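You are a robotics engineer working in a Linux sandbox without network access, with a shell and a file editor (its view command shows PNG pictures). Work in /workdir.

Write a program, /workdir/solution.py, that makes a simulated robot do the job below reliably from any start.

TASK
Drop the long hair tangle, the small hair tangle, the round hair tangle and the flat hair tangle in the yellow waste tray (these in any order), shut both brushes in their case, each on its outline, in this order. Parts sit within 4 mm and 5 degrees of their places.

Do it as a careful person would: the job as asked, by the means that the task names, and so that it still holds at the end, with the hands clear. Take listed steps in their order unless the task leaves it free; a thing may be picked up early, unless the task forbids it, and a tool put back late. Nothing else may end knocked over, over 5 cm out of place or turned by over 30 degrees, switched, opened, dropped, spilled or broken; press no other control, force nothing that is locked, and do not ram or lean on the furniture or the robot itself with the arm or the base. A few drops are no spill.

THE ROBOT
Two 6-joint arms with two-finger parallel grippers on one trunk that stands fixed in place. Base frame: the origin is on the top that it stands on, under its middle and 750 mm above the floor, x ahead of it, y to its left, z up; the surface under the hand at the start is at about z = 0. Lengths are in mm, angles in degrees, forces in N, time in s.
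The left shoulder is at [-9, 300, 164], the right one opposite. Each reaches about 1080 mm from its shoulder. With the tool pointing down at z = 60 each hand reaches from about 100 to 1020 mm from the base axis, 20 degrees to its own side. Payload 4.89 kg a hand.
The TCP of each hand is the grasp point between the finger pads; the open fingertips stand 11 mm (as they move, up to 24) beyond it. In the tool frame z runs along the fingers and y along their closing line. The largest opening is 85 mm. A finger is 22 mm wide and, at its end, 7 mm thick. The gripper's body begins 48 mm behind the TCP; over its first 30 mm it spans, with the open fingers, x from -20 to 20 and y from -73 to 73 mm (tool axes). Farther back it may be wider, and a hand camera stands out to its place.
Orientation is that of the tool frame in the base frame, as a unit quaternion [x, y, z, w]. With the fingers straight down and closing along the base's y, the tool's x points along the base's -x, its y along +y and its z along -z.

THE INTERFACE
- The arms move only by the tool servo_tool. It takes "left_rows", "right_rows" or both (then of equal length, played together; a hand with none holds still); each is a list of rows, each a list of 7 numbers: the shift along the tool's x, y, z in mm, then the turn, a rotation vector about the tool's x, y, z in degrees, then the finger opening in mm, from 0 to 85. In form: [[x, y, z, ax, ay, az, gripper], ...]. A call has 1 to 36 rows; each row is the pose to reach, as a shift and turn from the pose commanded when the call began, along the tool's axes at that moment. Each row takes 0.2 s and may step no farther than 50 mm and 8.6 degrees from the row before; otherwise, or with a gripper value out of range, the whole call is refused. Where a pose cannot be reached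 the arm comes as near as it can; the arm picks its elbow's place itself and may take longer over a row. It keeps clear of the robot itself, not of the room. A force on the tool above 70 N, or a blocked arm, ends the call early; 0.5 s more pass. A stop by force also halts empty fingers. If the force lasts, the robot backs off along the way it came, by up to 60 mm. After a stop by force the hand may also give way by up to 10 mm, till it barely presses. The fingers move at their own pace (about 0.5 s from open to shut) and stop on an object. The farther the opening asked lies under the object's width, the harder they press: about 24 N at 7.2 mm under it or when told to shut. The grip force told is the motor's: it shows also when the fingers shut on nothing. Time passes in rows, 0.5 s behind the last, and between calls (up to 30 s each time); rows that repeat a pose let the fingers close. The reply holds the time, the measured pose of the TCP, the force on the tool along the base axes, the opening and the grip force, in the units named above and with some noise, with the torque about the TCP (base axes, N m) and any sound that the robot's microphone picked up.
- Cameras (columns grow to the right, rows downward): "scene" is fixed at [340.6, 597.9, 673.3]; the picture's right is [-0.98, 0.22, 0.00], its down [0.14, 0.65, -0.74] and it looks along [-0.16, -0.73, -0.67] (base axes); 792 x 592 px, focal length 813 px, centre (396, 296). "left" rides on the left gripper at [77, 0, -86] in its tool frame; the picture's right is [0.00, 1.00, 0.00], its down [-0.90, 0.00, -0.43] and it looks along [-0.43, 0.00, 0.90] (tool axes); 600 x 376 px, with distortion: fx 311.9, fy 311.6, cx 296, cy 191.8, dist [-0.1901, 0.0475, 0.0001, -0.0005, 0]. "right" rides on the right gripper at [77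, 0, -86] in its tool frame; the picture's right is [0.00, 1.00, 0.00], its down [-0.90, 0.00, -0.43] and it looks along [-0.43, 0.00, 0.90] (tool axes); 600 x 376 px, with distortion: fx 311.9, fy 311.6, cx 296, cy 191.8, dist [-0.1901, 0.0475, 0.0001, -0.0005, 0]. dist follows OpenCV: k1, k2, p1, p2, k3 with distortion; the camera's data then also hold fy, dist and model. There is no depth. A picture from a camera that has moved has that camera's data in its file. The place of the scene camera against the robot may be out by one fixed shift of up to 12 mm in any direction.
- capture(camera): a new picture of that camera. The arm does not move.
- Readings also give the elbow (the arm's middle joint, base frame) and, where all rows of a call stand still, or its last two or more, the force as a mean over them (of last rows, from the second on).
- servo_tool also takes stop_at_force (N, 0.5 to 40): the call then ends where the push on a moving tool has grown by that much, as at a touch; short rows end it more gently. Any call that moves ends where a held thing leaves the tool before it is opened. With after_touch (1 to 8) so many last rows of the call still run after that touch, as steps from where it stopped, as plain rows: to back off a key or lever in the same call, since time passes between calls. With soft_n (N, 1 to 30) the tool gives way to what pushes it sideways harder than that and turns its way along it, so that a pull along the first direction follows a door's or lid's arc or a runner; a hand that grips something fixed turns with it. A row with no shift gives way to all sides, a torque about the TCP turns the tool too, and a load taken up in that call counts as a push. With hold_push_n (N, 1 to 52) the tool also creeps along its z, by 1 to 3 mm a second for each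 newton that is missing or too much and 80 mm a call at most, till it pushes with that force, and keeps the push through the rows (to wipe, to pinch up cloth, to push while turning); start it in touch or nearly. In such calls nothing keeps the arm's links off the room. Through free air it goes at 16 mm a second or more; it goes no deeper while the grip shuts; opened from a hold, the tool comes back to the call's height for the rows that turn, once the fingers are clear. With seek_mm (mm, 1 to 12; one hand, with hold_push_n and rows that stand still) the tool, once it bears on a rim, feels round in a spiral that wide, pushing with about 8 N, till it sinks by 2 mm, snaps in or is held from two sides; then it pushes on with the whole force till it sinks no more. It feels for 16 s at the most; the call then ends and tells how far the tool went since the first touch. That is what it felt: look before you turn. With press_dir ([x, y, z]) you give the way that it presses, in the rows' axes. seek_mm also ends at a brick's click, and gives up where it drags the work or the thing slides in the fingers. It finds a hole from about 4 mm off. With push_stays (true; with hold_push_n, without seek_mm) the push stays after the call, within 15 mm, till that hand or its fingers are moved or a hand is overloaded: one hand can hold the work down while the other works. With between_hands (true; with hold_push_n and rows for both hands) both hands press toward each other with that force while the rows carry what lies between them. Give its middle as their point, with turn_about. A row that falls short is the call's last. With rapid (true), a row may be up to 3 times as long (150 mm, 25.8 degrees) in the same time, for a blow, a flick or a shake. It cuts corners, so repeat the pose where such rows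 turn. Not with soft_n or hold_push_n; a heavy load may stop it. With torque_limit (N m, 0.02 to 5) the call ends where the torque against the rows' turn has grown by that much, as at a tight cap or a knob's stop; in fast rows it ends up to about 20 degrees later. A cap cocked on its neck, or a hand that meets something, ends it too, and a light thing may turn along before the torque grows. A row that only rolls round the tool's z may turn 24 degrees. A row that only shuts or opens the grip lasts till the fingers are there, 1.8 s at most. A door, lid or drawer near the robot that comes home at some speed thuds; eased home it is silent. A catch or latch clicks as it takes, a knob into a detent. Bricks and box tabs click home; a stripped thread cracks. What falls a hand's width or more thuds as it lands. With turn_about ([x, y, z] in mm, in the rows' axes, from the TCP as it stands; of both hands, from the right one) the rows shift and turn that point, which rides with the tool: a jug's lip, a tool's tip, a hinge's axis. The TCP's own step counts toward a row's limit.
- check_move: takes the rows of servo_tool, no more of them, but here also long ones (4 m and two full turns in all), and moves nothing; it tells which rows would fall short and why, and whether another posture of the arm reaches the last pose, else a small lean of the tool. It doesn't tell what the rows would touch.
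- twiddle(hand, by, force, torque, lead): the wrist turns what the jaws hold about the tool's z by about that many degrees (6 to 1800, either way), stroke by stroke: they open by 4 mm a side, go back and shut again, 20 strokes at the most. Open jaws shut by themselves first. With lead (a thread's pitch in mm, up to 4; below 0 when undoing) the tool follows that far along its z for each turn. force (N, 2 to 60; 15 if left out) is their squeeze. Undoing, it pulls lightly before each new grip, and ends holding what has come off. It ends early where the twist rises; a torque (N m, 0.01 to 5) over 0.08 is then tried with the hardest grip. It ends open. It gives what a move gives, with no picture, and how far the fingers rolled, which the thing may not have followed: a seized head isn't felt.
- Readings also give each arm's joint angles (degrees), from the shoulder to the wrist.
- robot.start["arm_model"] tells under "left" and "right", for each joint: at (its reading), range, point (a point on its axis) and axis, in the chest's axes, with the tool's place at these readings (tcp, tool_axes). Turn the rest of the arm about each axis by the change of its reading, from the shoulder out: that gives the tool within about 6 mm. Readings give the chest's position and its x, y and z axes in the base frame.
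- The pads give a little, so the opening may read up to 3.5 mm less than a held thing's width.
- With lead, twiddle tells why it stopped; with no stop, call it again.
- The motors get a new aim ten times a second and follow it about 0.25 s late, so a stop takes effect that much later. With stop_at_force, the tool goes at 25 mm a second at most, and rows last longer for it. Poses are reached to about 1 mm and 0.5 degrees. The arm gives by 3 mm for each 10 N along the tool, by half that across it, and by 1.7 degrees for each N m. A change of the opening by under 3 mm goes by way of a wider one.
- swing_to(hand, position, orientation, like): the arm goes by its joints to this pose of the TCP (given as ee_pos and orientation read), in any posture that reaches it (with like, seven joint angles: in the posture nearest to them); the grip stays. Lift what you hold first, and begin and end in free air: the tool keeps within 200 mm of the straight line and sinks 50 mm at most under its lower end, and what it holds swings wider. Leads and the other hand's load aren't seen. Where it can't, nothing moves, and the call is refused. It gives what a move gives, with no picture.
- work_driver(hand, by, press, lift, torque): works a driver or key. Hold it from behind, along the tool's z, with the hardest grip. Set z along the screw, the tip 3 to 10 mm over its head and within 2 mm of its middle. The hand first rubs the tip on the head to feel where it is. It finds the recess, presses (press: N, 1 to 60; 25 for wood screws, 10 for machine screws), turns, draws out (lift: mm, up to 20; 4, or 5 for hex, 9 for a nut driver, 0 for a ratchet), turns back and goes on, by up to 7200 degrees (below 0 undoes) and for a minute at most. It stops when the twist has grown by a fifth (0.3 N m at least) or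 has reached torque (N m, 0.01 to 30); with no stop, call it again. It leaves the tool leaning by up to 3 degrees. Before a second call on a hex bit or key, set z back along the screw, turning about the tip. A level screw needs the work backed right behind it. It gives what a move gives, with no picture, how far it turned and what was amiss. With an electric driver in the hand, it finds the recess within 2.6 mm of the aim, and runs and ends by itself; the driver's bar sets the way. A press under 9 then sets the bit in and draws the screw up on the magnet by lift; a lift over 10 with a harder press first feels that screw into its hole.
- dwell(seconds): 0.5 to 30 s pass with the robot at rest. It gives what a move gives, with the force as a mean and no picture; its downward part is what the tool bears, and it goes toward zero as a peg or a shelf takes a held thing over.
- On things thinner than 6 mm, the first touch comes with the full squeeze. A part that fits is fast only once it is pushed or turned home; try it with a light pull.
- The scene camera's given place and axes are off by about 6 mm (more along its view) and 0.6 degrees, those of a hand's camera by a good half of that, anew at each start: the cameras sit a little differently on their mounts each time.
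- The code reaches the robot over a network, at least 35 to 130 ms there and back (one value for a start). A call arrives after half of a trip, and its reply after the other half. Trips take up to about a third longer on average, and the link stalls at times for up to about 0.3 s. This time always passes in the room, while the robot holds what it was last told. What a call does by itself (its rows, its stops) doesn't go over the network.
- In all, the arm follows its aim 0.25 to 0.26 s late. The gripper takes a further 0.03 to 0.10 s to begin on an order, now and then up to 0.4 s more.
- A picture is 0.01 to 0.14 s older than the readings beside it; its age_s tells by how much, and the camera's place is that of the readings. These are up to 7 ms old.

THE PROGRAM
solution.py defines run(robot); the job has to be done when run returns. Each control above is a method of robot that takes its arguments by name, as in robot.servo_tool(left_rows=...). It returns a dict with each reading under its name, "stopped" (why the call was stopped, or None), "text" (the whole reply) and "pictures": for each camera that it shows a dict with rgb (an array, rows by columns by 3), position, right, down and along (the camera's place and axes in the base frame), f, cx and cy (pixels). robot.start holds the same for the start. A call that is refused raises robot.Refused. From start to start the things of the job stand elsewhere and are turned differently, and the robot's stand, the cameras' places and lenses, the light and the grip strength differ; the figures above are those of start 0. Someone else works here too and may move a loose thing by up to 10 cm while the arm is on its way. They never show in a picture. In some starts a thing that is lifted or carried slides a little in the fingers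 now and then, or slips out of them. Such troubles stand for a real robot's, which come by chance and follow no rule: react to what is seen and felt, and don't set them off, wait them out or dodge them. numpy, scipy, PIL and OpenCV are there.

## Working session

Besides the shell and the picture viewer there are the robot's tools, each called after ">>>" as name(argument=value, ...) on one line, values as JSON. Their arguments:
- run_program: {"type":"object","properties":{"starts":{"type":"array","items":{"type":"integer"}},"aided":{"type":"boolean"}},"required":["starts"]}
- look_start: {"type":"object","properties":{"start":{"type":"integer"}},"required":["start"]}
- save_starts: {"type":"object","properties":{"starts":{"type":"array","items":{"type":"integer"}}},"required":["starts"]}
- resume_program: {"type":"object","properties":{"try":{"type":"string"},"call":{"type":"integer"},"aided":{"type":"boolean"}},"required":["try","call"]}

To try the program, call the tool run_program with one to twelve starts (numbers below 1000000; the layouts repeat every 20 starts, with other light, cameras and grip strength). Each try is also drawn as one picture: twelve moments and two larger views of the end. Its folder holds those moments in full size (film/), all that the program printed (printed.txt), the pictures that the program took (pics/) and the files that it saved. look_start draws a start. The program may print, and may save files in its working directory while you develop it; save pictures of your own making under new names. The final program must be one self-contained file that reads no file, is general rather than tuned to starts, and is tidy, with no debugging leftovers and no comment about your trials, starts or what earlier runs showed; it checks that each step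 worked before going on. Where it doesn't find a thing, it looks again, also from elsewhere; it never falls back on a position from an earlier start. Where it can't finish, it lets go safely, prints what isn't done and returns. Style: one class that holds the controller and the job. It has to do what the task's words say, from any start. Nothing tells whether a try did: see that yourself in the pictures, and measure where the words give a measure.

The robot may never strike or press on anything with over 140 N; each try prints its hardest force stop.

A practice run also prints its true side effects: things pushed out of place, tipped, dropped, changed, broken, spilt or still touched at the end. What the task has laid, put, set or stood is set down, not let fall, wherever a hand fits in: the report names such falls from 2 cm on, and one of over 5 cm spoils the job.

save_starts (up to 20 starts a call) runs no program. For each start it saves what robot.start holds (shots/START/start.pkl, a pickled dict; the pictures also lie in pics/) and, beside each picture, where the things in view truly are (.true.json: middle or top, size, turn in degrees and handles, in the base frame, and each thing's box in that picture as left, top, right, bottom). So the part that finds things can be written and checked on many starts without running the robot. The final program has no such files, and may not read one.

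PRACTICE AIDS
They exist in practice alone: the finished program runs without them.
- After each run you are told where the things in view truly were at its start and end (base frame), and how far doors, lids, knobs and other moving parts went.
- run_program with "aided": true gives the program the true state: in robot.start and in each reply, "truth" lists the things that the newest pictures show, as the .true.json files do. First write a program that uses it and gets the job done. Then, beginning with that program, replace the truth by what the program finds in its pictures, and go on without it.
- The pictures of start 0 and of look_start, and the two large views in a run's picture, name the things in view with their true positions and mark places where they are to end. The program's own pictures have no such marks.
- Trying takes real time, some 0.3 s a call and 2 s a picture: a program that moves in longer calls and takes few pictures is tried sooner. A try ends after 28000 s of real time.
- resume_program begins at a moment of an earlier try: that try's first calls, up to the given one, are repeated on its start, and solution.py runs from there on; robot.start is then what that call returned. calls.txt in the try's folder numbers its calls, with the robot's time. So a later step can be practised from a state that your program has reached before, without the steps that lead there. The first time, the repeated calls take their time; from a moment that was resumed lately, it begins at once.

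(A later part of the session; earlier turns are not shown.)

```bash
            raise Trouble("missed the tab of the lid")

    def press_lid(self):
        """Press the lowered lid into its latch with a fingertip. Returns whether it went all the way down."""
        options, point = [], self.place(self.things["case"], 55, 0, LID_TOP)
        for hand, yaw, lean, toward in itertools.product(HANDS, range(0, 360, 45), (0, 20), range(0, 360, 90)):
            R = self.attitude(yaw, lean, toward)
            p = point + (11 * abs(R[2, 0]) + 7 * abs(R[2, 1])) * UP - self.tip(0) * R[:, 2]
            room = self.room(hand, p + np.array([[0], [60]]) * UP, R, opening=0, touch=("case",), other=self.parked(hand)).min()
            options.append((min(room, 15) - 0.2 * lean, hand, p, R))
        _, hand, p, R = max(options, key=lambda option: option[0])
        self.travel(hand, p + 60 * UP, R, 0)
        self.move(hand, p + 20 * UP)
        self.move(hand, p - 9 * UP, step=2, stop_at_force=20)
        down = self.pose(hand)[0][2] < p[2] + 1.5
        self.rise(hand, 60)
        return down

    def shut_lid(self):
        """Stand the lid up, lead it down from the other side, and make sure of the latch."""
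        for _ in range(6):
            self.inspect("case")
            if self.lid > LID_UPRIGHT + 12:
                self.swing_lid(1, [LID_UPRIGHT])
            elif self.lid > LID_AJAR:
                self.swing_lid(-1, [end for end in (0, 12, 25, 40) if end < self.lid])
            elif self.clicked or self.press_lid() or self.clicked:
                return
        raise Trouble("the lid does not latch")

    # ------------------------------------------------------------------ the job

    def back_off(self):
        """Put a carried brush back where it was taken from, and lift both hands off the work."""
        for hand in HANDS:
            if self.load[hand] is not None:
                if self.width(hand) > 10:
                    p, R = self.picked_at
                    if self.aim[hand][0][2] < p[2] + 44:
                        self.rise(hand, p[2] + 48 - self.aim[hand][0][2], step=8)
                    self.travel(hand, p + 48 * UP, R, step=28)
                    self.move(hand, p - 6 * UP, step=4, stop_at_force=3)
                self.let_go(hand)
        for hand in HANDS[::-1]:
            if self.aim[hand][0][2] < 110:
                self.rise(hand, 50)

    def attempt(self, step, *arguments, tries=5):
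        """Do a step; after a setback, back off, find all things anew and begin it again."""
        for self.setbacks in range(tries):
            try:
                if self.setbacks:
                    self.back_off()
                    self.survey()
                return step(*arguments)
            except Trouble as trouble:
                print(f"Setback: {trouble}.")
        raise Trouble("too many setbacks")

    def undone(self):
        """The parts of the job that are not known to be done."""
        parts = [f"{TANGLES - self.binned} of the tangles were not seen to land in the tray"] * (self.binned < TANGLES)
        parts += [f"the {colour} brush is not on its outline" for colour in BRUSHES if colour not in self.seats]
        return parts + ["the case is not shut"] * (not self.shut)

    def run(self):
        try:
            self.attempt(self.survey, tries=2)
            for hand in HANDS:
                self.attempt(self.calibrate, hand)
            self.clear_hair()
            for colour in BRUSHES:
                self.attempt(self.stow, colour)
            self.attempt(self.shut_lid)
            self.shut = True
        except Trouble as trouble:
            print(f"Giving up: {trouble}.")
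        for step in (self.back_off, lambda: self.park("left"), lambda: self.park("right")):
            try:
                step()
            except Trouble as trouble:
                print(f"Could not clear the hands: {trouble}.")
        print("Not done: " + "; ".join(self.undone()) + "." if self.undone() else "The job is done.")
E
sed -i 's/self.carried, self.pinching, self.clicked = None, False, False/self.carried, self.picked_at = None, None\n        self.pinching = self.clicked = self.shut = False/' src/10_kin.py
cat > src/90_tail.py <<'E'


def run(robot):
    BrushJob(robot).run()
E
cat > src/dev_tail.py <<'E'


# ---- development logging
import pickle, traceback, builtins, sys
LOG=open('log.txt','w'); META=[]
np.set_printoptions(linewidth=200,suppress=True,precision=2)
def log(*a): builtins.print(*a,file=LOG,flush=True)
def print(*a): log('>>',*a); builtins.print(*a)
def chain():
    f=sys._getframe(2); n=[]
    while f:
        if f.f_code.co_filename==chain.__code__.co_filename and f.f_code.co_name not in('w','run','attempt','clear_hair','<lambda>','<listcomp>','look'): n.append(f.f_code.co_name)
        f=f.f_back
    return '/'.join(n[::-1])
def short(a): return [x for x in a if not isinstance(x,dict) and not callable(x) and not (isinstance(x,list) and x and isinstance(x[0],dict))]
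def watch(name,pre=False):
    f=getattr(BrushJob,name)
    def w(self,*a,**k):
        if pre: log('%.0f'%self.now['clock'],name,*short(a))
        try: r=f(self,*a,**k)
        except Trouble as e:
            log('   !',name,e,{h:(self.width(h),self.now[h+'_ee_pos']) for h in HANDS}); raise
        if not pre: log('    ',name,*short(a)[:1],'->',r)
        return r
    setattr(BrushJob,name,w)
for n in 'survey calibrate inspect carry slide_clear lay_elsewhere pluck discard gather pinch stow swing_lid press_lid back_off'.split(): watch(n,True)
for n in 'fit hair_on hair_in_tray loose_hair search relative landing_pose unmoved press_lid'.split(): watch(n)
_snap,_play,_agree=BrushJob.snap,BrushJob.play,BrushJob.agreement
def snap(self,hand):
    v=_snap(self,hand)
    META.append(dict(tag=chain(),view={k:x for k,x in v.items() if k not in('rgb','tint')},things={k:x.copy() for k,x in self.things.items()},seats=dict(self.seats),carried=self.carried,
        err=dict(self.mount_error),white=dict(self.white),wall=self.wall,busy=self.busy,pose={h:self.pose(h) for h in HANDS},w={h:self.width(h) for h in HANDS},clock=self.now['clock'],truth=self.now.get('truth')))
    pickle.dump(META,open('meta.pkl','wb')); log('    pic',len(META)-1,hand,META[-1]['tag']); return v
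def play(self,hand,poses,*a,**k):
    poses=list(poses); r=_play(self,hand,poses,*a,**k)
    if r or k or self.clicked: log('    play',chain(),hand,r,'off',self.pose(hand)[0]-poses[-1][0],'w',self.width(hand),'click'*self.clicked)
    return r
def agreement(self,*a):
    r=_agree(self,*a)
    if sys._getframe(1).f_code.co_name in('unmoved','locate'): log('     agree',r)
    return r
BrushJob.snap,BrushJob.play,BrushJob.agreement=snap,play,agreement
def run(robot):
    b=BrushJob(robot)
    try: b.run()
    finally: log(b.things,b.seats,b.mount_error); builtins.print('seats',[(s[:3]-[OUTLINE_SIDE[c],0,90]).round(1) for c,s in b.seats.items()])
E
rm src/dev_aid.py src/dev_base.py
echo 'cat src/[0-6]*.py src/dev_tail.py $1 > solution.py' > mkdev.sh; echo 'cat src/[0-9]*.py > solution.py' > mkfinal.sh; sh mkfinal.sh; python3 -m pyflakes solution.py 2>&1 | head; python3 -c "import solution"; wc solution.py
```

```text
python3.13: No module named pyflakes
 1315  9491 75772 solution.py
```

```bash
cd /workdir && ls && wc -l src/*.py && cat mkdev.sh mkfinal.sh && cat src/00_head.py src/10_kin.py src/20_move.py
```

```text
chk.py
chk2.py
col.py
crop.py
dbg.py
dry.py
ds.py
exp.py
feas.py
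geo.py
lib0.py
log.txt
meta.pkl
mkaid.sh
mkdev.sh
mkexp.sh
mkfinal.sh
mont.py
pics
runs
shots
solution.py
solution_aided.py
src
src_aided
start0
t1.py
t10.py
t11.py
t12.py
t2.py
t3.py
t4.py
t5.py
t6.py
t7.py
t8.py
t9.py
tr.py
v
vb.py
   54 src/00_head.py
  149 src/10_kin.py
  165 src/20_move.py
  158 src/30_view.py
  211 src/40_see.py
  107 src/50_look.py
  467 src/60_job.py
    4 src/90_tail.py
   46 src/dev_tail.py
 1361 total
cat src/[0-6]*.py src/dev_tail.py $1 > solution.py
cat src/[0-9]*.py > solution.py
"""Pluck the hair tangles off two brushes into the waste tray, then shut the brushes in their case."""
import itertools

import cv2
import numpy as np
from scipy import ndimage
from scipy.optimize import least_squares
from scipy.spatial.transform import Rotation

HANDS = ("left", "right")
UP = np.array([0.0, 0.0, 1.0])

# The arm (mm): side offset of the wrist, upper arm, forearm, wrist link, wrist centre to TCP.
OFFSET, UPPER, FORE, WRIST, TOOL = 134.0, 425.0, 392.0, 100.0, 242.0
# Balls (x, y, z, radius) around the robot's mast: its foot, the plate on that, and the leaning pole.
MAST = np.array([(0, 0, 15, 50), (0, 0, 60, 40)] + [(x, 0, 92, 30) for x in (-95, -55, -15, 25)]
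                + [(x, y, 92, 11) for x in (42, 57) for y in (-19, -6, 6, 19)]
                + [(-10 - 0.207 * h, 0, 94 + h, 22) for h in range(20, 900, 30)], float)
# From the counter's front edge to the wall (mm).
COUNTER_DEPTH = 400.0

# A brush (mm, along it from its middle, head ahead): where it is gripped, and its heights.
BRUSHES = ("mint", "pink")
NECK, HANDLE_TOP, BRISTLE_TOP = -13.0, 13.5, 28.7
GRIP_WIDTH = {NECK: 19.0, -82.0: 35.0, 62.0: 42.0}
HANDLE = np.array([(-111.5, 4), (-110, 8.5), (-106.5, 12.7), (-102, 15.3), (-95, 17), (-82, 17.7), (-70, 16.9), (-55, 14.9), (-30.5, 10.6)])
HEAD = np.array([(0, 9.4), (8, 12), (16, 15.7), (22, 17.3), (90, 17.5)])
BAND, HOLE = (-30.5, 0.0), -96.7
OUTLINE = np.array([(-112, 0.5), (-111, 3.6), (-108, 7.1), (-102, 10.9), (-94, 13.9), (-84, 16.1), (-75, 17.2), (-66, 17.5), (-57, 17.2),
                    (-48, 16.1), (-38, 13.9), (-30, 10.9), (-25, 8.6), (10.5, 8.6), (11.3, 13), (13.4, 16.1), (16.5, 18.2), (20.5, 19),
                    (102, 19), (106, 18.2), (109.1, 16.1), (111.2, 13), (112, 9)])
# A tangle trails strands that stay caught in the bristles until it has been drawn this far.
TANGLES, DRAW = 4, 150.0

# The case (mm, from its middle toward the latch side): outlines, hinge, and the tab on the lid.
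OUTLINE_SIDE = {"mint": -35.0, "pink": 35.0}
CASE_FLOOR, HINGE, HINGE_Z, LID_TOP = 4.0, -81.0, 24.0, 43.3
TAB_REACH, TAB_RISE, TAB_WIDTH = 167.5, 4.0, 44.0
LID_OPEN, LID_UPRIGHT, LID_AJAR = 176.0, 82.0, 6.0

# Tints (log red/green, log blue/green, log brightness against the counter): their middle and their spread.
TINTS = {"mint": ((-0.075, -0.01, -0.3), (0.04, 0.07, 0.9)), "pink": ((0.17, -0.04, -0.3), (0.08, 0.08, 0.9)),
         "mint outline": ((-0.25, -0.06, -0.3), (0.11, 0.12, 0.9)), "pink outline": ((0.36, 0.03, -0.3), (0.13, 0.1, 0.9)),
         "navy": ((-0.1, 0.2, -1.2), (0.1, 0.12, 1.2)), "yellow": ((0.22, -0.75, -0.6), (0.2, 0.35, 1.3)),
         "dark": ((0.1, -0.1, -1.4), (0.6, 0.6, 1.0))}


class Trouble(Exception):
    """A step that did not work out."""


class BrushJob:
    """Controller for the two arms, and the job that they do."""

    def __init__(self, robot):
        self.robot = robot
        self.now = dict(robot.start)
        chest = np.array(robot.start["chest position"], float)
        model = robot.start["arm_model"]
        self.base = {h: chest + model[h]["point"][0] for h in HANDS}
        self.limits = {h: np.radians(np.delete(np.array(model[h]["range"], float), 2, axis=0)) for h in HANDS}
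        self.aim = {h: self.pose(h) for h in HANDS}
        self.doubt = {h: 0.5 for h in HANDS}
        self.opening = {h: min(85.0, self.now[h + "_grip_width"]) for h in HANDS}
        self.load = {h: None for h in HANDS}
        # Poses (x, y, yaw, z, tilt) of the loose things, the case's tilt being its lid's; and those of brushes in the case.
        self.things, self.seats = {}, {}
        self.wall, self.busy = 590.0, 250.0
        self.carried, self.picked_at = None, None
        self.pinching = self.clicked = self.shut = False
        self.binned, self.lost_near, self.setbacks = 0, [], 0
        self.rest = {"left": (np.array([400.0, 300, 420]), self.attitude(0)), "right": (np.array([250.0, -760, 330]), self.attitude(-30))}
        self.mount, self.mount_error, self.white = {}, {hand: np.zeros(6) for hand in HANDS}, {}
        for hand in HANDS:
            picture, (p, R) = robot.start["pictures"][hand], self.pose(hand)
            axes = np.array([picture["right"], picture["down"], picture["along"]], float) @ R
            self.mount[hand] = (picture["position"] - p) @ R, axes, self.lens(picture), np.array(picture["rgb"].shape[1::-1])
        self.rng = np.random.default_rng(0)

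    # ------------------------------------------------------------------ geometry

    @staticmethod
    def heading(angle):
        """Level unit vector at this angle (degrees) from the base's x."""
        a = np.radians(angle)
        return np.stack([np.cos(a), np.sin(a), np.zeros_like(a)], -1)

    @staticmethod
    def wrap(angle):
        return (angle + 180.0) % 360.0 - 180.0

    @classmethod
    def attitude(cls, yaw, lean=0.0, toward=0.0):
        """Tool axes: fingers down, camera opposite to the heading yaw, then leant to point toward a heading."""
        yaw, lean, toward = np.broadcast_arrays(*(np.asarray(v, float) for v in (yaw, lean, toward)))
        down = np.stack([-cls.heading(yaw), cls.heading(yaw + 90), -UP * np.ones(yaw.shape + (1,))], -1)
        turn = cls.heading(toward - 90) * np.radians(lean)[..., None]
        return Rotation.from_rotvec(turn.reshape(-1, 3)).as_matrix().reshape(down.shape) @ down

    @staticmethod
    def tip(opening):
        """How far the fingertips stand beyond the TCP at this opening."""
        return np.interp(opening, [0, 12, 30, 40, 50, 60, 70, 85], [23.8, 24.1, 23.5, 22.5, 20.9, 18.8, 16.2, 11.0])

    def joints(self, hand, p, R):
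        """Joint angles (radians) for tool poses in the working posture, and how far (degrees) they are from a limit."""
        side = 1.0 if hand == "right" else -1.0
        t = R[..., 2]
        w = p - TOOL * t - self.base[hand]
        rho = np.hypot(w[..., 0], w[..., 1])
        psi = np.arctan2(w[..., 1], w[..., 0]) - side * np.arcsin(np.minimum(OFFSET / rho, 1))
        e, n = self.heading(np.degrees(psi)), self.heading(np.degrees(psi) + 90)
        q5 = np.arccos(np.clip(side * (t * n).sum(-1), -1, 1))
        beta = np.arctan2(-(t * e).sum(-1), -t[..., 2])
        link = e * np.cos(beta)[..., None] - UP * np.sin(beta)[..., None]
        r, z = (w * e).sum(-1) - WRIST * np.cos(beta), w[..., 2] + WRIST * np.sin(beta)
        q3 = np.arccos(np.clip((r * r + z * z - UPPER ** 2 - FORE ** 2) / (2 * UPPER * FORE), -1, 1))
        q1 = np.arctan2(r, z) - np.arctan2(FORE * np.sin(q3), UPPER + FORE * np.cos(q3))
        q6 = np.arctan2(side * (np.cross(-link, R[..., 0]) * t).sum(-1), -(link * R[..., 0]).sum(-1))
        q = np.stack([side * psi, q1, q3, q1 + q3 - beta, q5, q6], -1)
        low, high = self.limits[hand].T + np.radians([[0, 0, 14, 0, 188, 0], [0, 0, 0, 0, -8, 0]])
        slack = np.degrees(np.minimum(q - low, high - q).min(-1))
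        return q, np.minimum(slack, (rho - OFFSET - 25) / 3)

    def linkage(self, hand, q):
        """Elbow, wrist joint, wrist centre, side axis, wrist link and tool pose for joint angles."""
        side = 1.0 if hand == "right" else -1.0
        psi = np.degrees(side * q[..., 0])
        e, n = self.heading(psi), side * self.heading(psi + 90)
        q1, q3, q4, q5, q6 = (q[..., k, None] for k in range(1, 6))
        beta = q1 + q3 - q4
        elbow = self.base[hand] + UPPER * (e * np.sin(q1) + UP * np.cos(q1))
        wrist = elbow + FORE * (e * np.sin(q1 + q3) + UP * np.cos(q1 + q3))
        link = e * np.cos(beta) - UP * np.sin(beta)
        t = n * np.cos(q5) - (UP * np.cos(beta) + e * np.sin(beta)) * np.sin(q5)
        x = -link * np.cos(q6) - side * np.cross(t, link) * np.sin(q6)
        centre = wrist + OFFSET * n + WRIST * link
        return elbow, wrist, centre, n, link, centre + TOOL * t, np.stack([x, np.cross(t, x), t], -1)

    def hand_balls(self, opening):
        """Balls (x, y, z, radius in the tool frame) around the gripper and its camera; the last six are the fingers."""
        half, tip = opening / 2, self.tip(opening)
        balls = [(0, 0, -150, 41), (0, 0, -118, 41), (80, 0, -98, 23), (50, 0, -114, 13), (-46, 0, -88, 22),
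                 (-46, 0, -112, 22), (0, 18, -76, 27), (0, -18, -76, 27)]
        for s in (1, -1):
            balls += [(0, s * (42 + 0.2 * half), -60 - 0.5 * half, 20), (0, s * (24 + 0.8 * half), tip - 62, 20),
                      (0, s * (half + 14), tip - 46, 18)]
        for s in (1, -1):
            balls += [(0, s * (half + 4), tip - 24, 13), (5, s * (half + 3), tip - 7, 7), (-5, s * (half + 3), tip - 7, 7)]
        return np.array(balls, float)

    def body(self, hand, q, opening=None, berth=1.0):
        """Centres and radii of balls around the whole arm, from the foot to the fingers and what they carry.

        With berth, the links' balls take in the distance that the robot keeps from itself.
        """
        elbow, wrist, centre, n, link, p, R = self.linkage(hand, q)
        foot = self.base[hand] + 0 * n
        bars = [(foot - 135 * UP, foot + 10 * UP, 3, 68, 26), (foot + 70 * n, foot + 158 * n, 3, 62, 26),
                (foot + 138 * n + (elbow - foot) / 8, elbow + 138 * n, 8, 51, 26), (elbow + 15 * n, elbow + 150 * n, 4, 60, 12),
                (elbow + 7 * n + (wrist - elbow) / 9, wrist + 7 * n, 9, 42, 12), (wrist - 15 * n, wrist + 95 * n, 4, 43, 4),
                (centre - 118 * link, centre - 40 * link, 3, 43, 4), (centre - 20 * R[..., 2], centre + 58 * R[..., 2], 3, 43, 0)]
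        balls = self.hand_balls(self.opening[hand] if opening is None else opening)
        if self.load[hand] is not None:
            balls = np.vstack([balls, self.load[hand]])
        centres = [a + (b - a) * k for a, b, count, *_ in bars for k in np.linspace(0, 1, count)]
        centres = np.concatenate([np.stack(centres, -2), p[..., None, :] + balls[:, :3] @ np.swapaxes(R, -1, -2)], -2)
        return centres, np.concatenate([[r + berth * more for _, _, count, r, more in bars for _ in range(count)], balls[:, 3]])

    @staticmethod
    def gap(a, ra, b, rb):
        """Least distance between two sets of balls."""
        d2 = (a * a).sum(-1)[..., :, None] + (b * b).sum(-1)[..., None, :] - 2 * a @ np.swapaxes(b, -1, -2)
        return (np.sqrt(np.maximum(d2, 0)) - ra[:, None] - rb).min((-1, -2))

    def box_gap(self, points, box):
        """Distance of points from an upright box (x, y, yaw, half length, half width, height) on the counter."""
        x, y, yaw, length, width, height = box
        d = points - [x, y, 0]
        out = np.stack([abs(d @ self.heading(yaw)) - length, abs(d @ self.heading(yaw + 90)) - width, d[..., 2] - height], -1)
        return np.linalg.norm(np.maximum(out, 0), axis=-1) + np.minimum(out.max(-1), 0)

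    def clearance(self, hand, q, opening=None, touch=(), other=True):
        """Room (mm) left around an arm at these joint angles; its fingers and load may meet the things in touch."""
        c, r = self.body(hand, q, opening)
        upper, forearm, wrist, tool, fingers = 6, 18, 27, 37, 51
        gaps = [self.gap(c[..., wrist:, :], r[wrist:], c[..., :upper + 6, :], r[:upper + 6]) - 5,
                self.gap(c[..., tool:, :], r[tool:], c[..., forearm:wrist + 1, :], r[forearm:wrist + 1]) + 20,
                self.gap(c[..., forearm:, :], r[forearm:], MAST[:, :3], MAST[:, 3]),
                (self.wall - c[..., 0] - r).min(-1)]
        if other:
            mate = HANDS[hand == "left"]
            gaps.append(self.gap(c, r, *(self.body(mate, self.angles(mate)) if other is True else other)))
        for name, box in self.obstacles():
            part = slice(forearm, fingers if name in touch else None)
            gaps.append((self.box_gap(c[..., part, :], box) - r[part]).min(-1))
        return np.min(gaps, axis=0)

    def room(self, hand, p, R, **how):
        """Clearance at tool poses; negative where they are out of reach."""
        q, slack = self.joints(hand, np.asarray(p, float), R)
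        return np.minimum(self.clearance(hand, q, **how), 4 * slack - 4)

    # ------------------------------------------------------------------ moving

    def pose(self, hand):
        return np.array(self.now[hand + "_ee_pos"], float), Rotation.from_quat(self.now[hand + "_orientation"]).as_matrix()

    def angles(self, hand):
        return self.joints(hand, *self.aim[hand])[0]

    def width(self, hand):
        return self.now[hand + "_grip_width"]

    def call(self, control, **arguments):
        try:
            reply = getattr(self.robot, control)(**arguments)
        except self.robot.Refused as refusal:
            raise Trouble(f"{control} was refused: {refusal}") from refusal
        self.now.update(reply)
        self.clicked = self.clicked or "click" in str(reply.get("heard"))
        return reply

    def play(self, hand, poses, openings=None, **options):
        """Run one hand through poses, a row each. Returns why it was stopped, or None."""
        poses = list(poses)
        openings = [self.opening[hand]] * len(poses) if openings is None else list(openings)
        while poses:
            p0, R0 = self.aim[hand]
            rows = []
            for (p, R), opening in zip(poses[:36], openings):
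                turn = Rotation.from_matrix(R0.T @ R).as_rotvec(degrees=True)
                if rows and np.linalg.norm(turn) > 120:
                    break
                rows.append([float(v) for v in (*(R0.T @ (p - p0)), *turn, np.clip(opening, 0, 85))])
            reply = self.call("servo_tool", **{hand + "_rows": rows}, **options)
            self.opening[hand] = rows[-1][6]
            goal, (p, R) = poses[len(rows) - 1], self.pose(hand)
            miss = np.linalg.norm(goal[0] - p)
            if reply["stopped"] or "hold_push_n" in options or miss > 8:
                self.aim[hand], self.doubt[hand] = (p, R), 1.0
                return reply["stopped"] or (None if "hold_push_n" in options else "fell short")
            # The commanded pose is not told, so after a stop it is learnt again from moves in free air.
            free = np.linalg.norm(self.now[hand + "_wrist_force"]) < 2.5 and np.abs(rows[-1][:6]).max() > 1
            gain = self.doubt[hand] / (self.doubt[hand] + 1) if free else 0.0
            self.doubt[hand] *= 1 - gain
            self.aim[hand] = self.between(goal, (p, R), gain)
            poses, openings = poses[len(rows):], openings[len(rows):]
        return None

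    @staticmethod
    def between(a, b, k):
        turn = Rotation.from_matrix(a[1].T @ b[1]).as_rotvec()
        return a[0] + (b[0] - a[0]) * k, a[1] @ Rotation.from_rotvec(turn * k).as_matrix()

    def line(self, a, b, step, turn=6.0):
        angle = np.degrees(Rotation.from_matrix(a[1].T @ b[1]).magnitude())
        count = int(max(1, np.ceil(np.linalg.norm(b[0] - a[0]) / step), np.ceil(angle / turn)))
        return [self.between(a, b, k / count) for k in range(1, count + 1)]

    def move(self, hand, p, R=None, step=15.0, opening=None, **options):
        """Go in a straight line, step mm a row."""
        goal = np.asarray(p, float), self.aim[hand][1] if R is None else R
        poses = self.line(self.aim[hand], goal, step) + [goal]
        return self.play(hand, poses, None if opening is None else [opening] * len(poses), **options)

    def rise(self, hand, by, step=12.0):
        return self.move(hand, self.aim[hand][0] + by * UP, step=step)

    def grip(self, hand, opening):
        """Open or shut the fingers in place, and return the width that they stop at."""
        self.play(hand, [self.aim[hand]] * 2, [opening] * 2)
        return self.width(hand)

    def leg(self, hand, qa, qb, straight):
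        """Joint angles along the way between two postures, with the tool going straight or as the joints take it."""
        k = np.linspace(0, 1, int(np.degrees(np.abs(qb - qa).max()) / 1.5) + 8)[:, None]
        q = qa + (qb - qa) * k
        p, R = self.linkage(hand, q)[5:]
        return self.joints(hand, p[0] + (p[-1] - p[0]) * k, R)[0] if straight else q

    def grow_trees(self, hand, ends, clear):
        """Postures that link two ends by clear legs, found by growing a random tree from each; or None."""
        trees = [[(q, None)] for q in ends]

        def extend(tree, target):
            near = int(np.argmin([np.linalg.norm((q - target) * [3, 3, 2, 1, 1, 0.6]) for q, _ in tree]))
            way = self.leg(hand, tree[near][0], target, False)
            count = int(np.append(clear(way), False).argmin())
            if count > 2:
                tree.append((way[-1 if count == len(way) else count * 3 // 4], near))
            return count > 2, count == len(way)

        def branch(tree):
            nodes = [tree[-1]]
            while nodes[-1][1] is not None:
                nodes.append(tree[nodes[-1][1]])
            return [q for q, _ in nodes]

        for n in range(1200):
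            own, other = trees[n % 2], trees[1 - n % 2]
            spread = np.array([0.3, 0.2, 0.25, 0.4, 0.4, 0.6]) * (1 + n / 800)
            target = ends[0] + (ends[1] - ends[0]) * self.rng.uniform(0, 1, 6) + self.rng.normal(0, spread)
            if extend(own, target)[0] and extend(other, own[-1][0])[1]:
                return branch(trees[0])[::-1] + branch(trees[1])[1:]
        return None

    def route(self, hand, p, R, opening, margin=22.0):
        """Legs of a clear way to a pose: direct, over the top, or round what is in between."""
        ends = np.array([self.angles(hand), self.joints(hand, p, R)[0]])
        end_places, end_axes = self.linkage(hand, ends)[5:]
        end_room = self.room(hand, end_places, end_axes, opening=opening)

        def clear(q):
            at, axes = self.linkage(hand, q)[5:]
            need = np.minimum(margin, (end_room - 3 + 0.08 * np.linalg.norm(at[:, None] - end_places, axis=-1)).min(1))
            smooth = np.abs(np.diff(q, axis=0, prepend=q[:1])).max(1) < 0.25
            same = np.abs(self.joints(hand, at, axes)[0] - q).max(1) < 0.01
            return smooth & same & (self.room(hand, at, axes, opening=opening) >= need)

        def link(postures):
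            """Legs through these postures, leaving out those that a short cut saves."""
            for k, straight in itertools.product(range(len(postures) - 1, 0, -1), (True, False)):
                way = self.leg(hand, postures[0], postures[k], straight)
                if clear(way).all():
                    rest = link(postures[k:]) if k < len(postures) - 1 else []
                    return None if rest is None else [way] + rest
            return None

        for by in (25, 60, 110, 170):
            raised = np.column_stack([end_places[:, :2], np.full(2, end_places[:, 2].max() + by)])
            legs = link([ends[0], *self.joints(hand, raised, end_axes)[0], ends[1]])
            if legs:
                return legs
        postures = self.grow_trees(hand, ends, clear) if end_room.min() > -10 else None
        legs = postures and link(postures)
        if not legs:
            raise Trouble(f"no clear way for the {hand} hand")
        return legs

    def travel(self, hand, p, R, opening=None, step=36.0, make_way=True, keep_off=30.0):
        """Go to a pose through free air by a clear way; the other arm makes way if need be."""
        p = np.asarray(p, float)
        opening = self.opening[hand] if opening is None else opening
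        widest, mate = max(opening, self.opening[hand]), HANDS[hand == "left"]
        if make_way and self.gap(*self.body(hand, self.joints(hand, p, R)[0]), *self.body(mate, self.angles(mate))) < keep_off:
            self.park(mate, False)
        try:
            legs = self.route(hand, p, R, widest)
        except Trouble:
            if not make_way:
                raise
            self.park(mate, False)
            legs = self.route(hand, p, R, widest)
        poses = []
        for q in legs:
            at, axes = self.linkage(hand, q)[5:]
            turns = np.degrees(Rotation.from_matrix(np.swapaxes(axes[:-1], 1, 2) @ axes[1:]).magnitude())
            cost = np.max([np.linalg.norm(np.diff(at, axis=0), axis=1) / step, turns / (step / 5.2),
                           np.degrees(np.abs(np.diff(q, axis=0)).max(1)) / 9], axis=0)
            cost = np.concatenate([[0], np.cumsum(cost + 1e-6)])
            marks = np.concatenate([[0.4], np.arange(1.2, cost[-1] - 0.5, 1.0), [cost[-1] - 0.3, cost[-1]]])
            q = np.stack([np.interp(np.sort(marks), cost, column) for column in q.T], -1)
            poses += zip(*self.linkage(hand, q)[5:])
        stopped = self.play(hand, poses + [(p, R)], [opening] * (len(poses) + 1))
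        if stopped:
            raise Trouble(f"the {hand} hand was stopped on its way: {stopped}")
```

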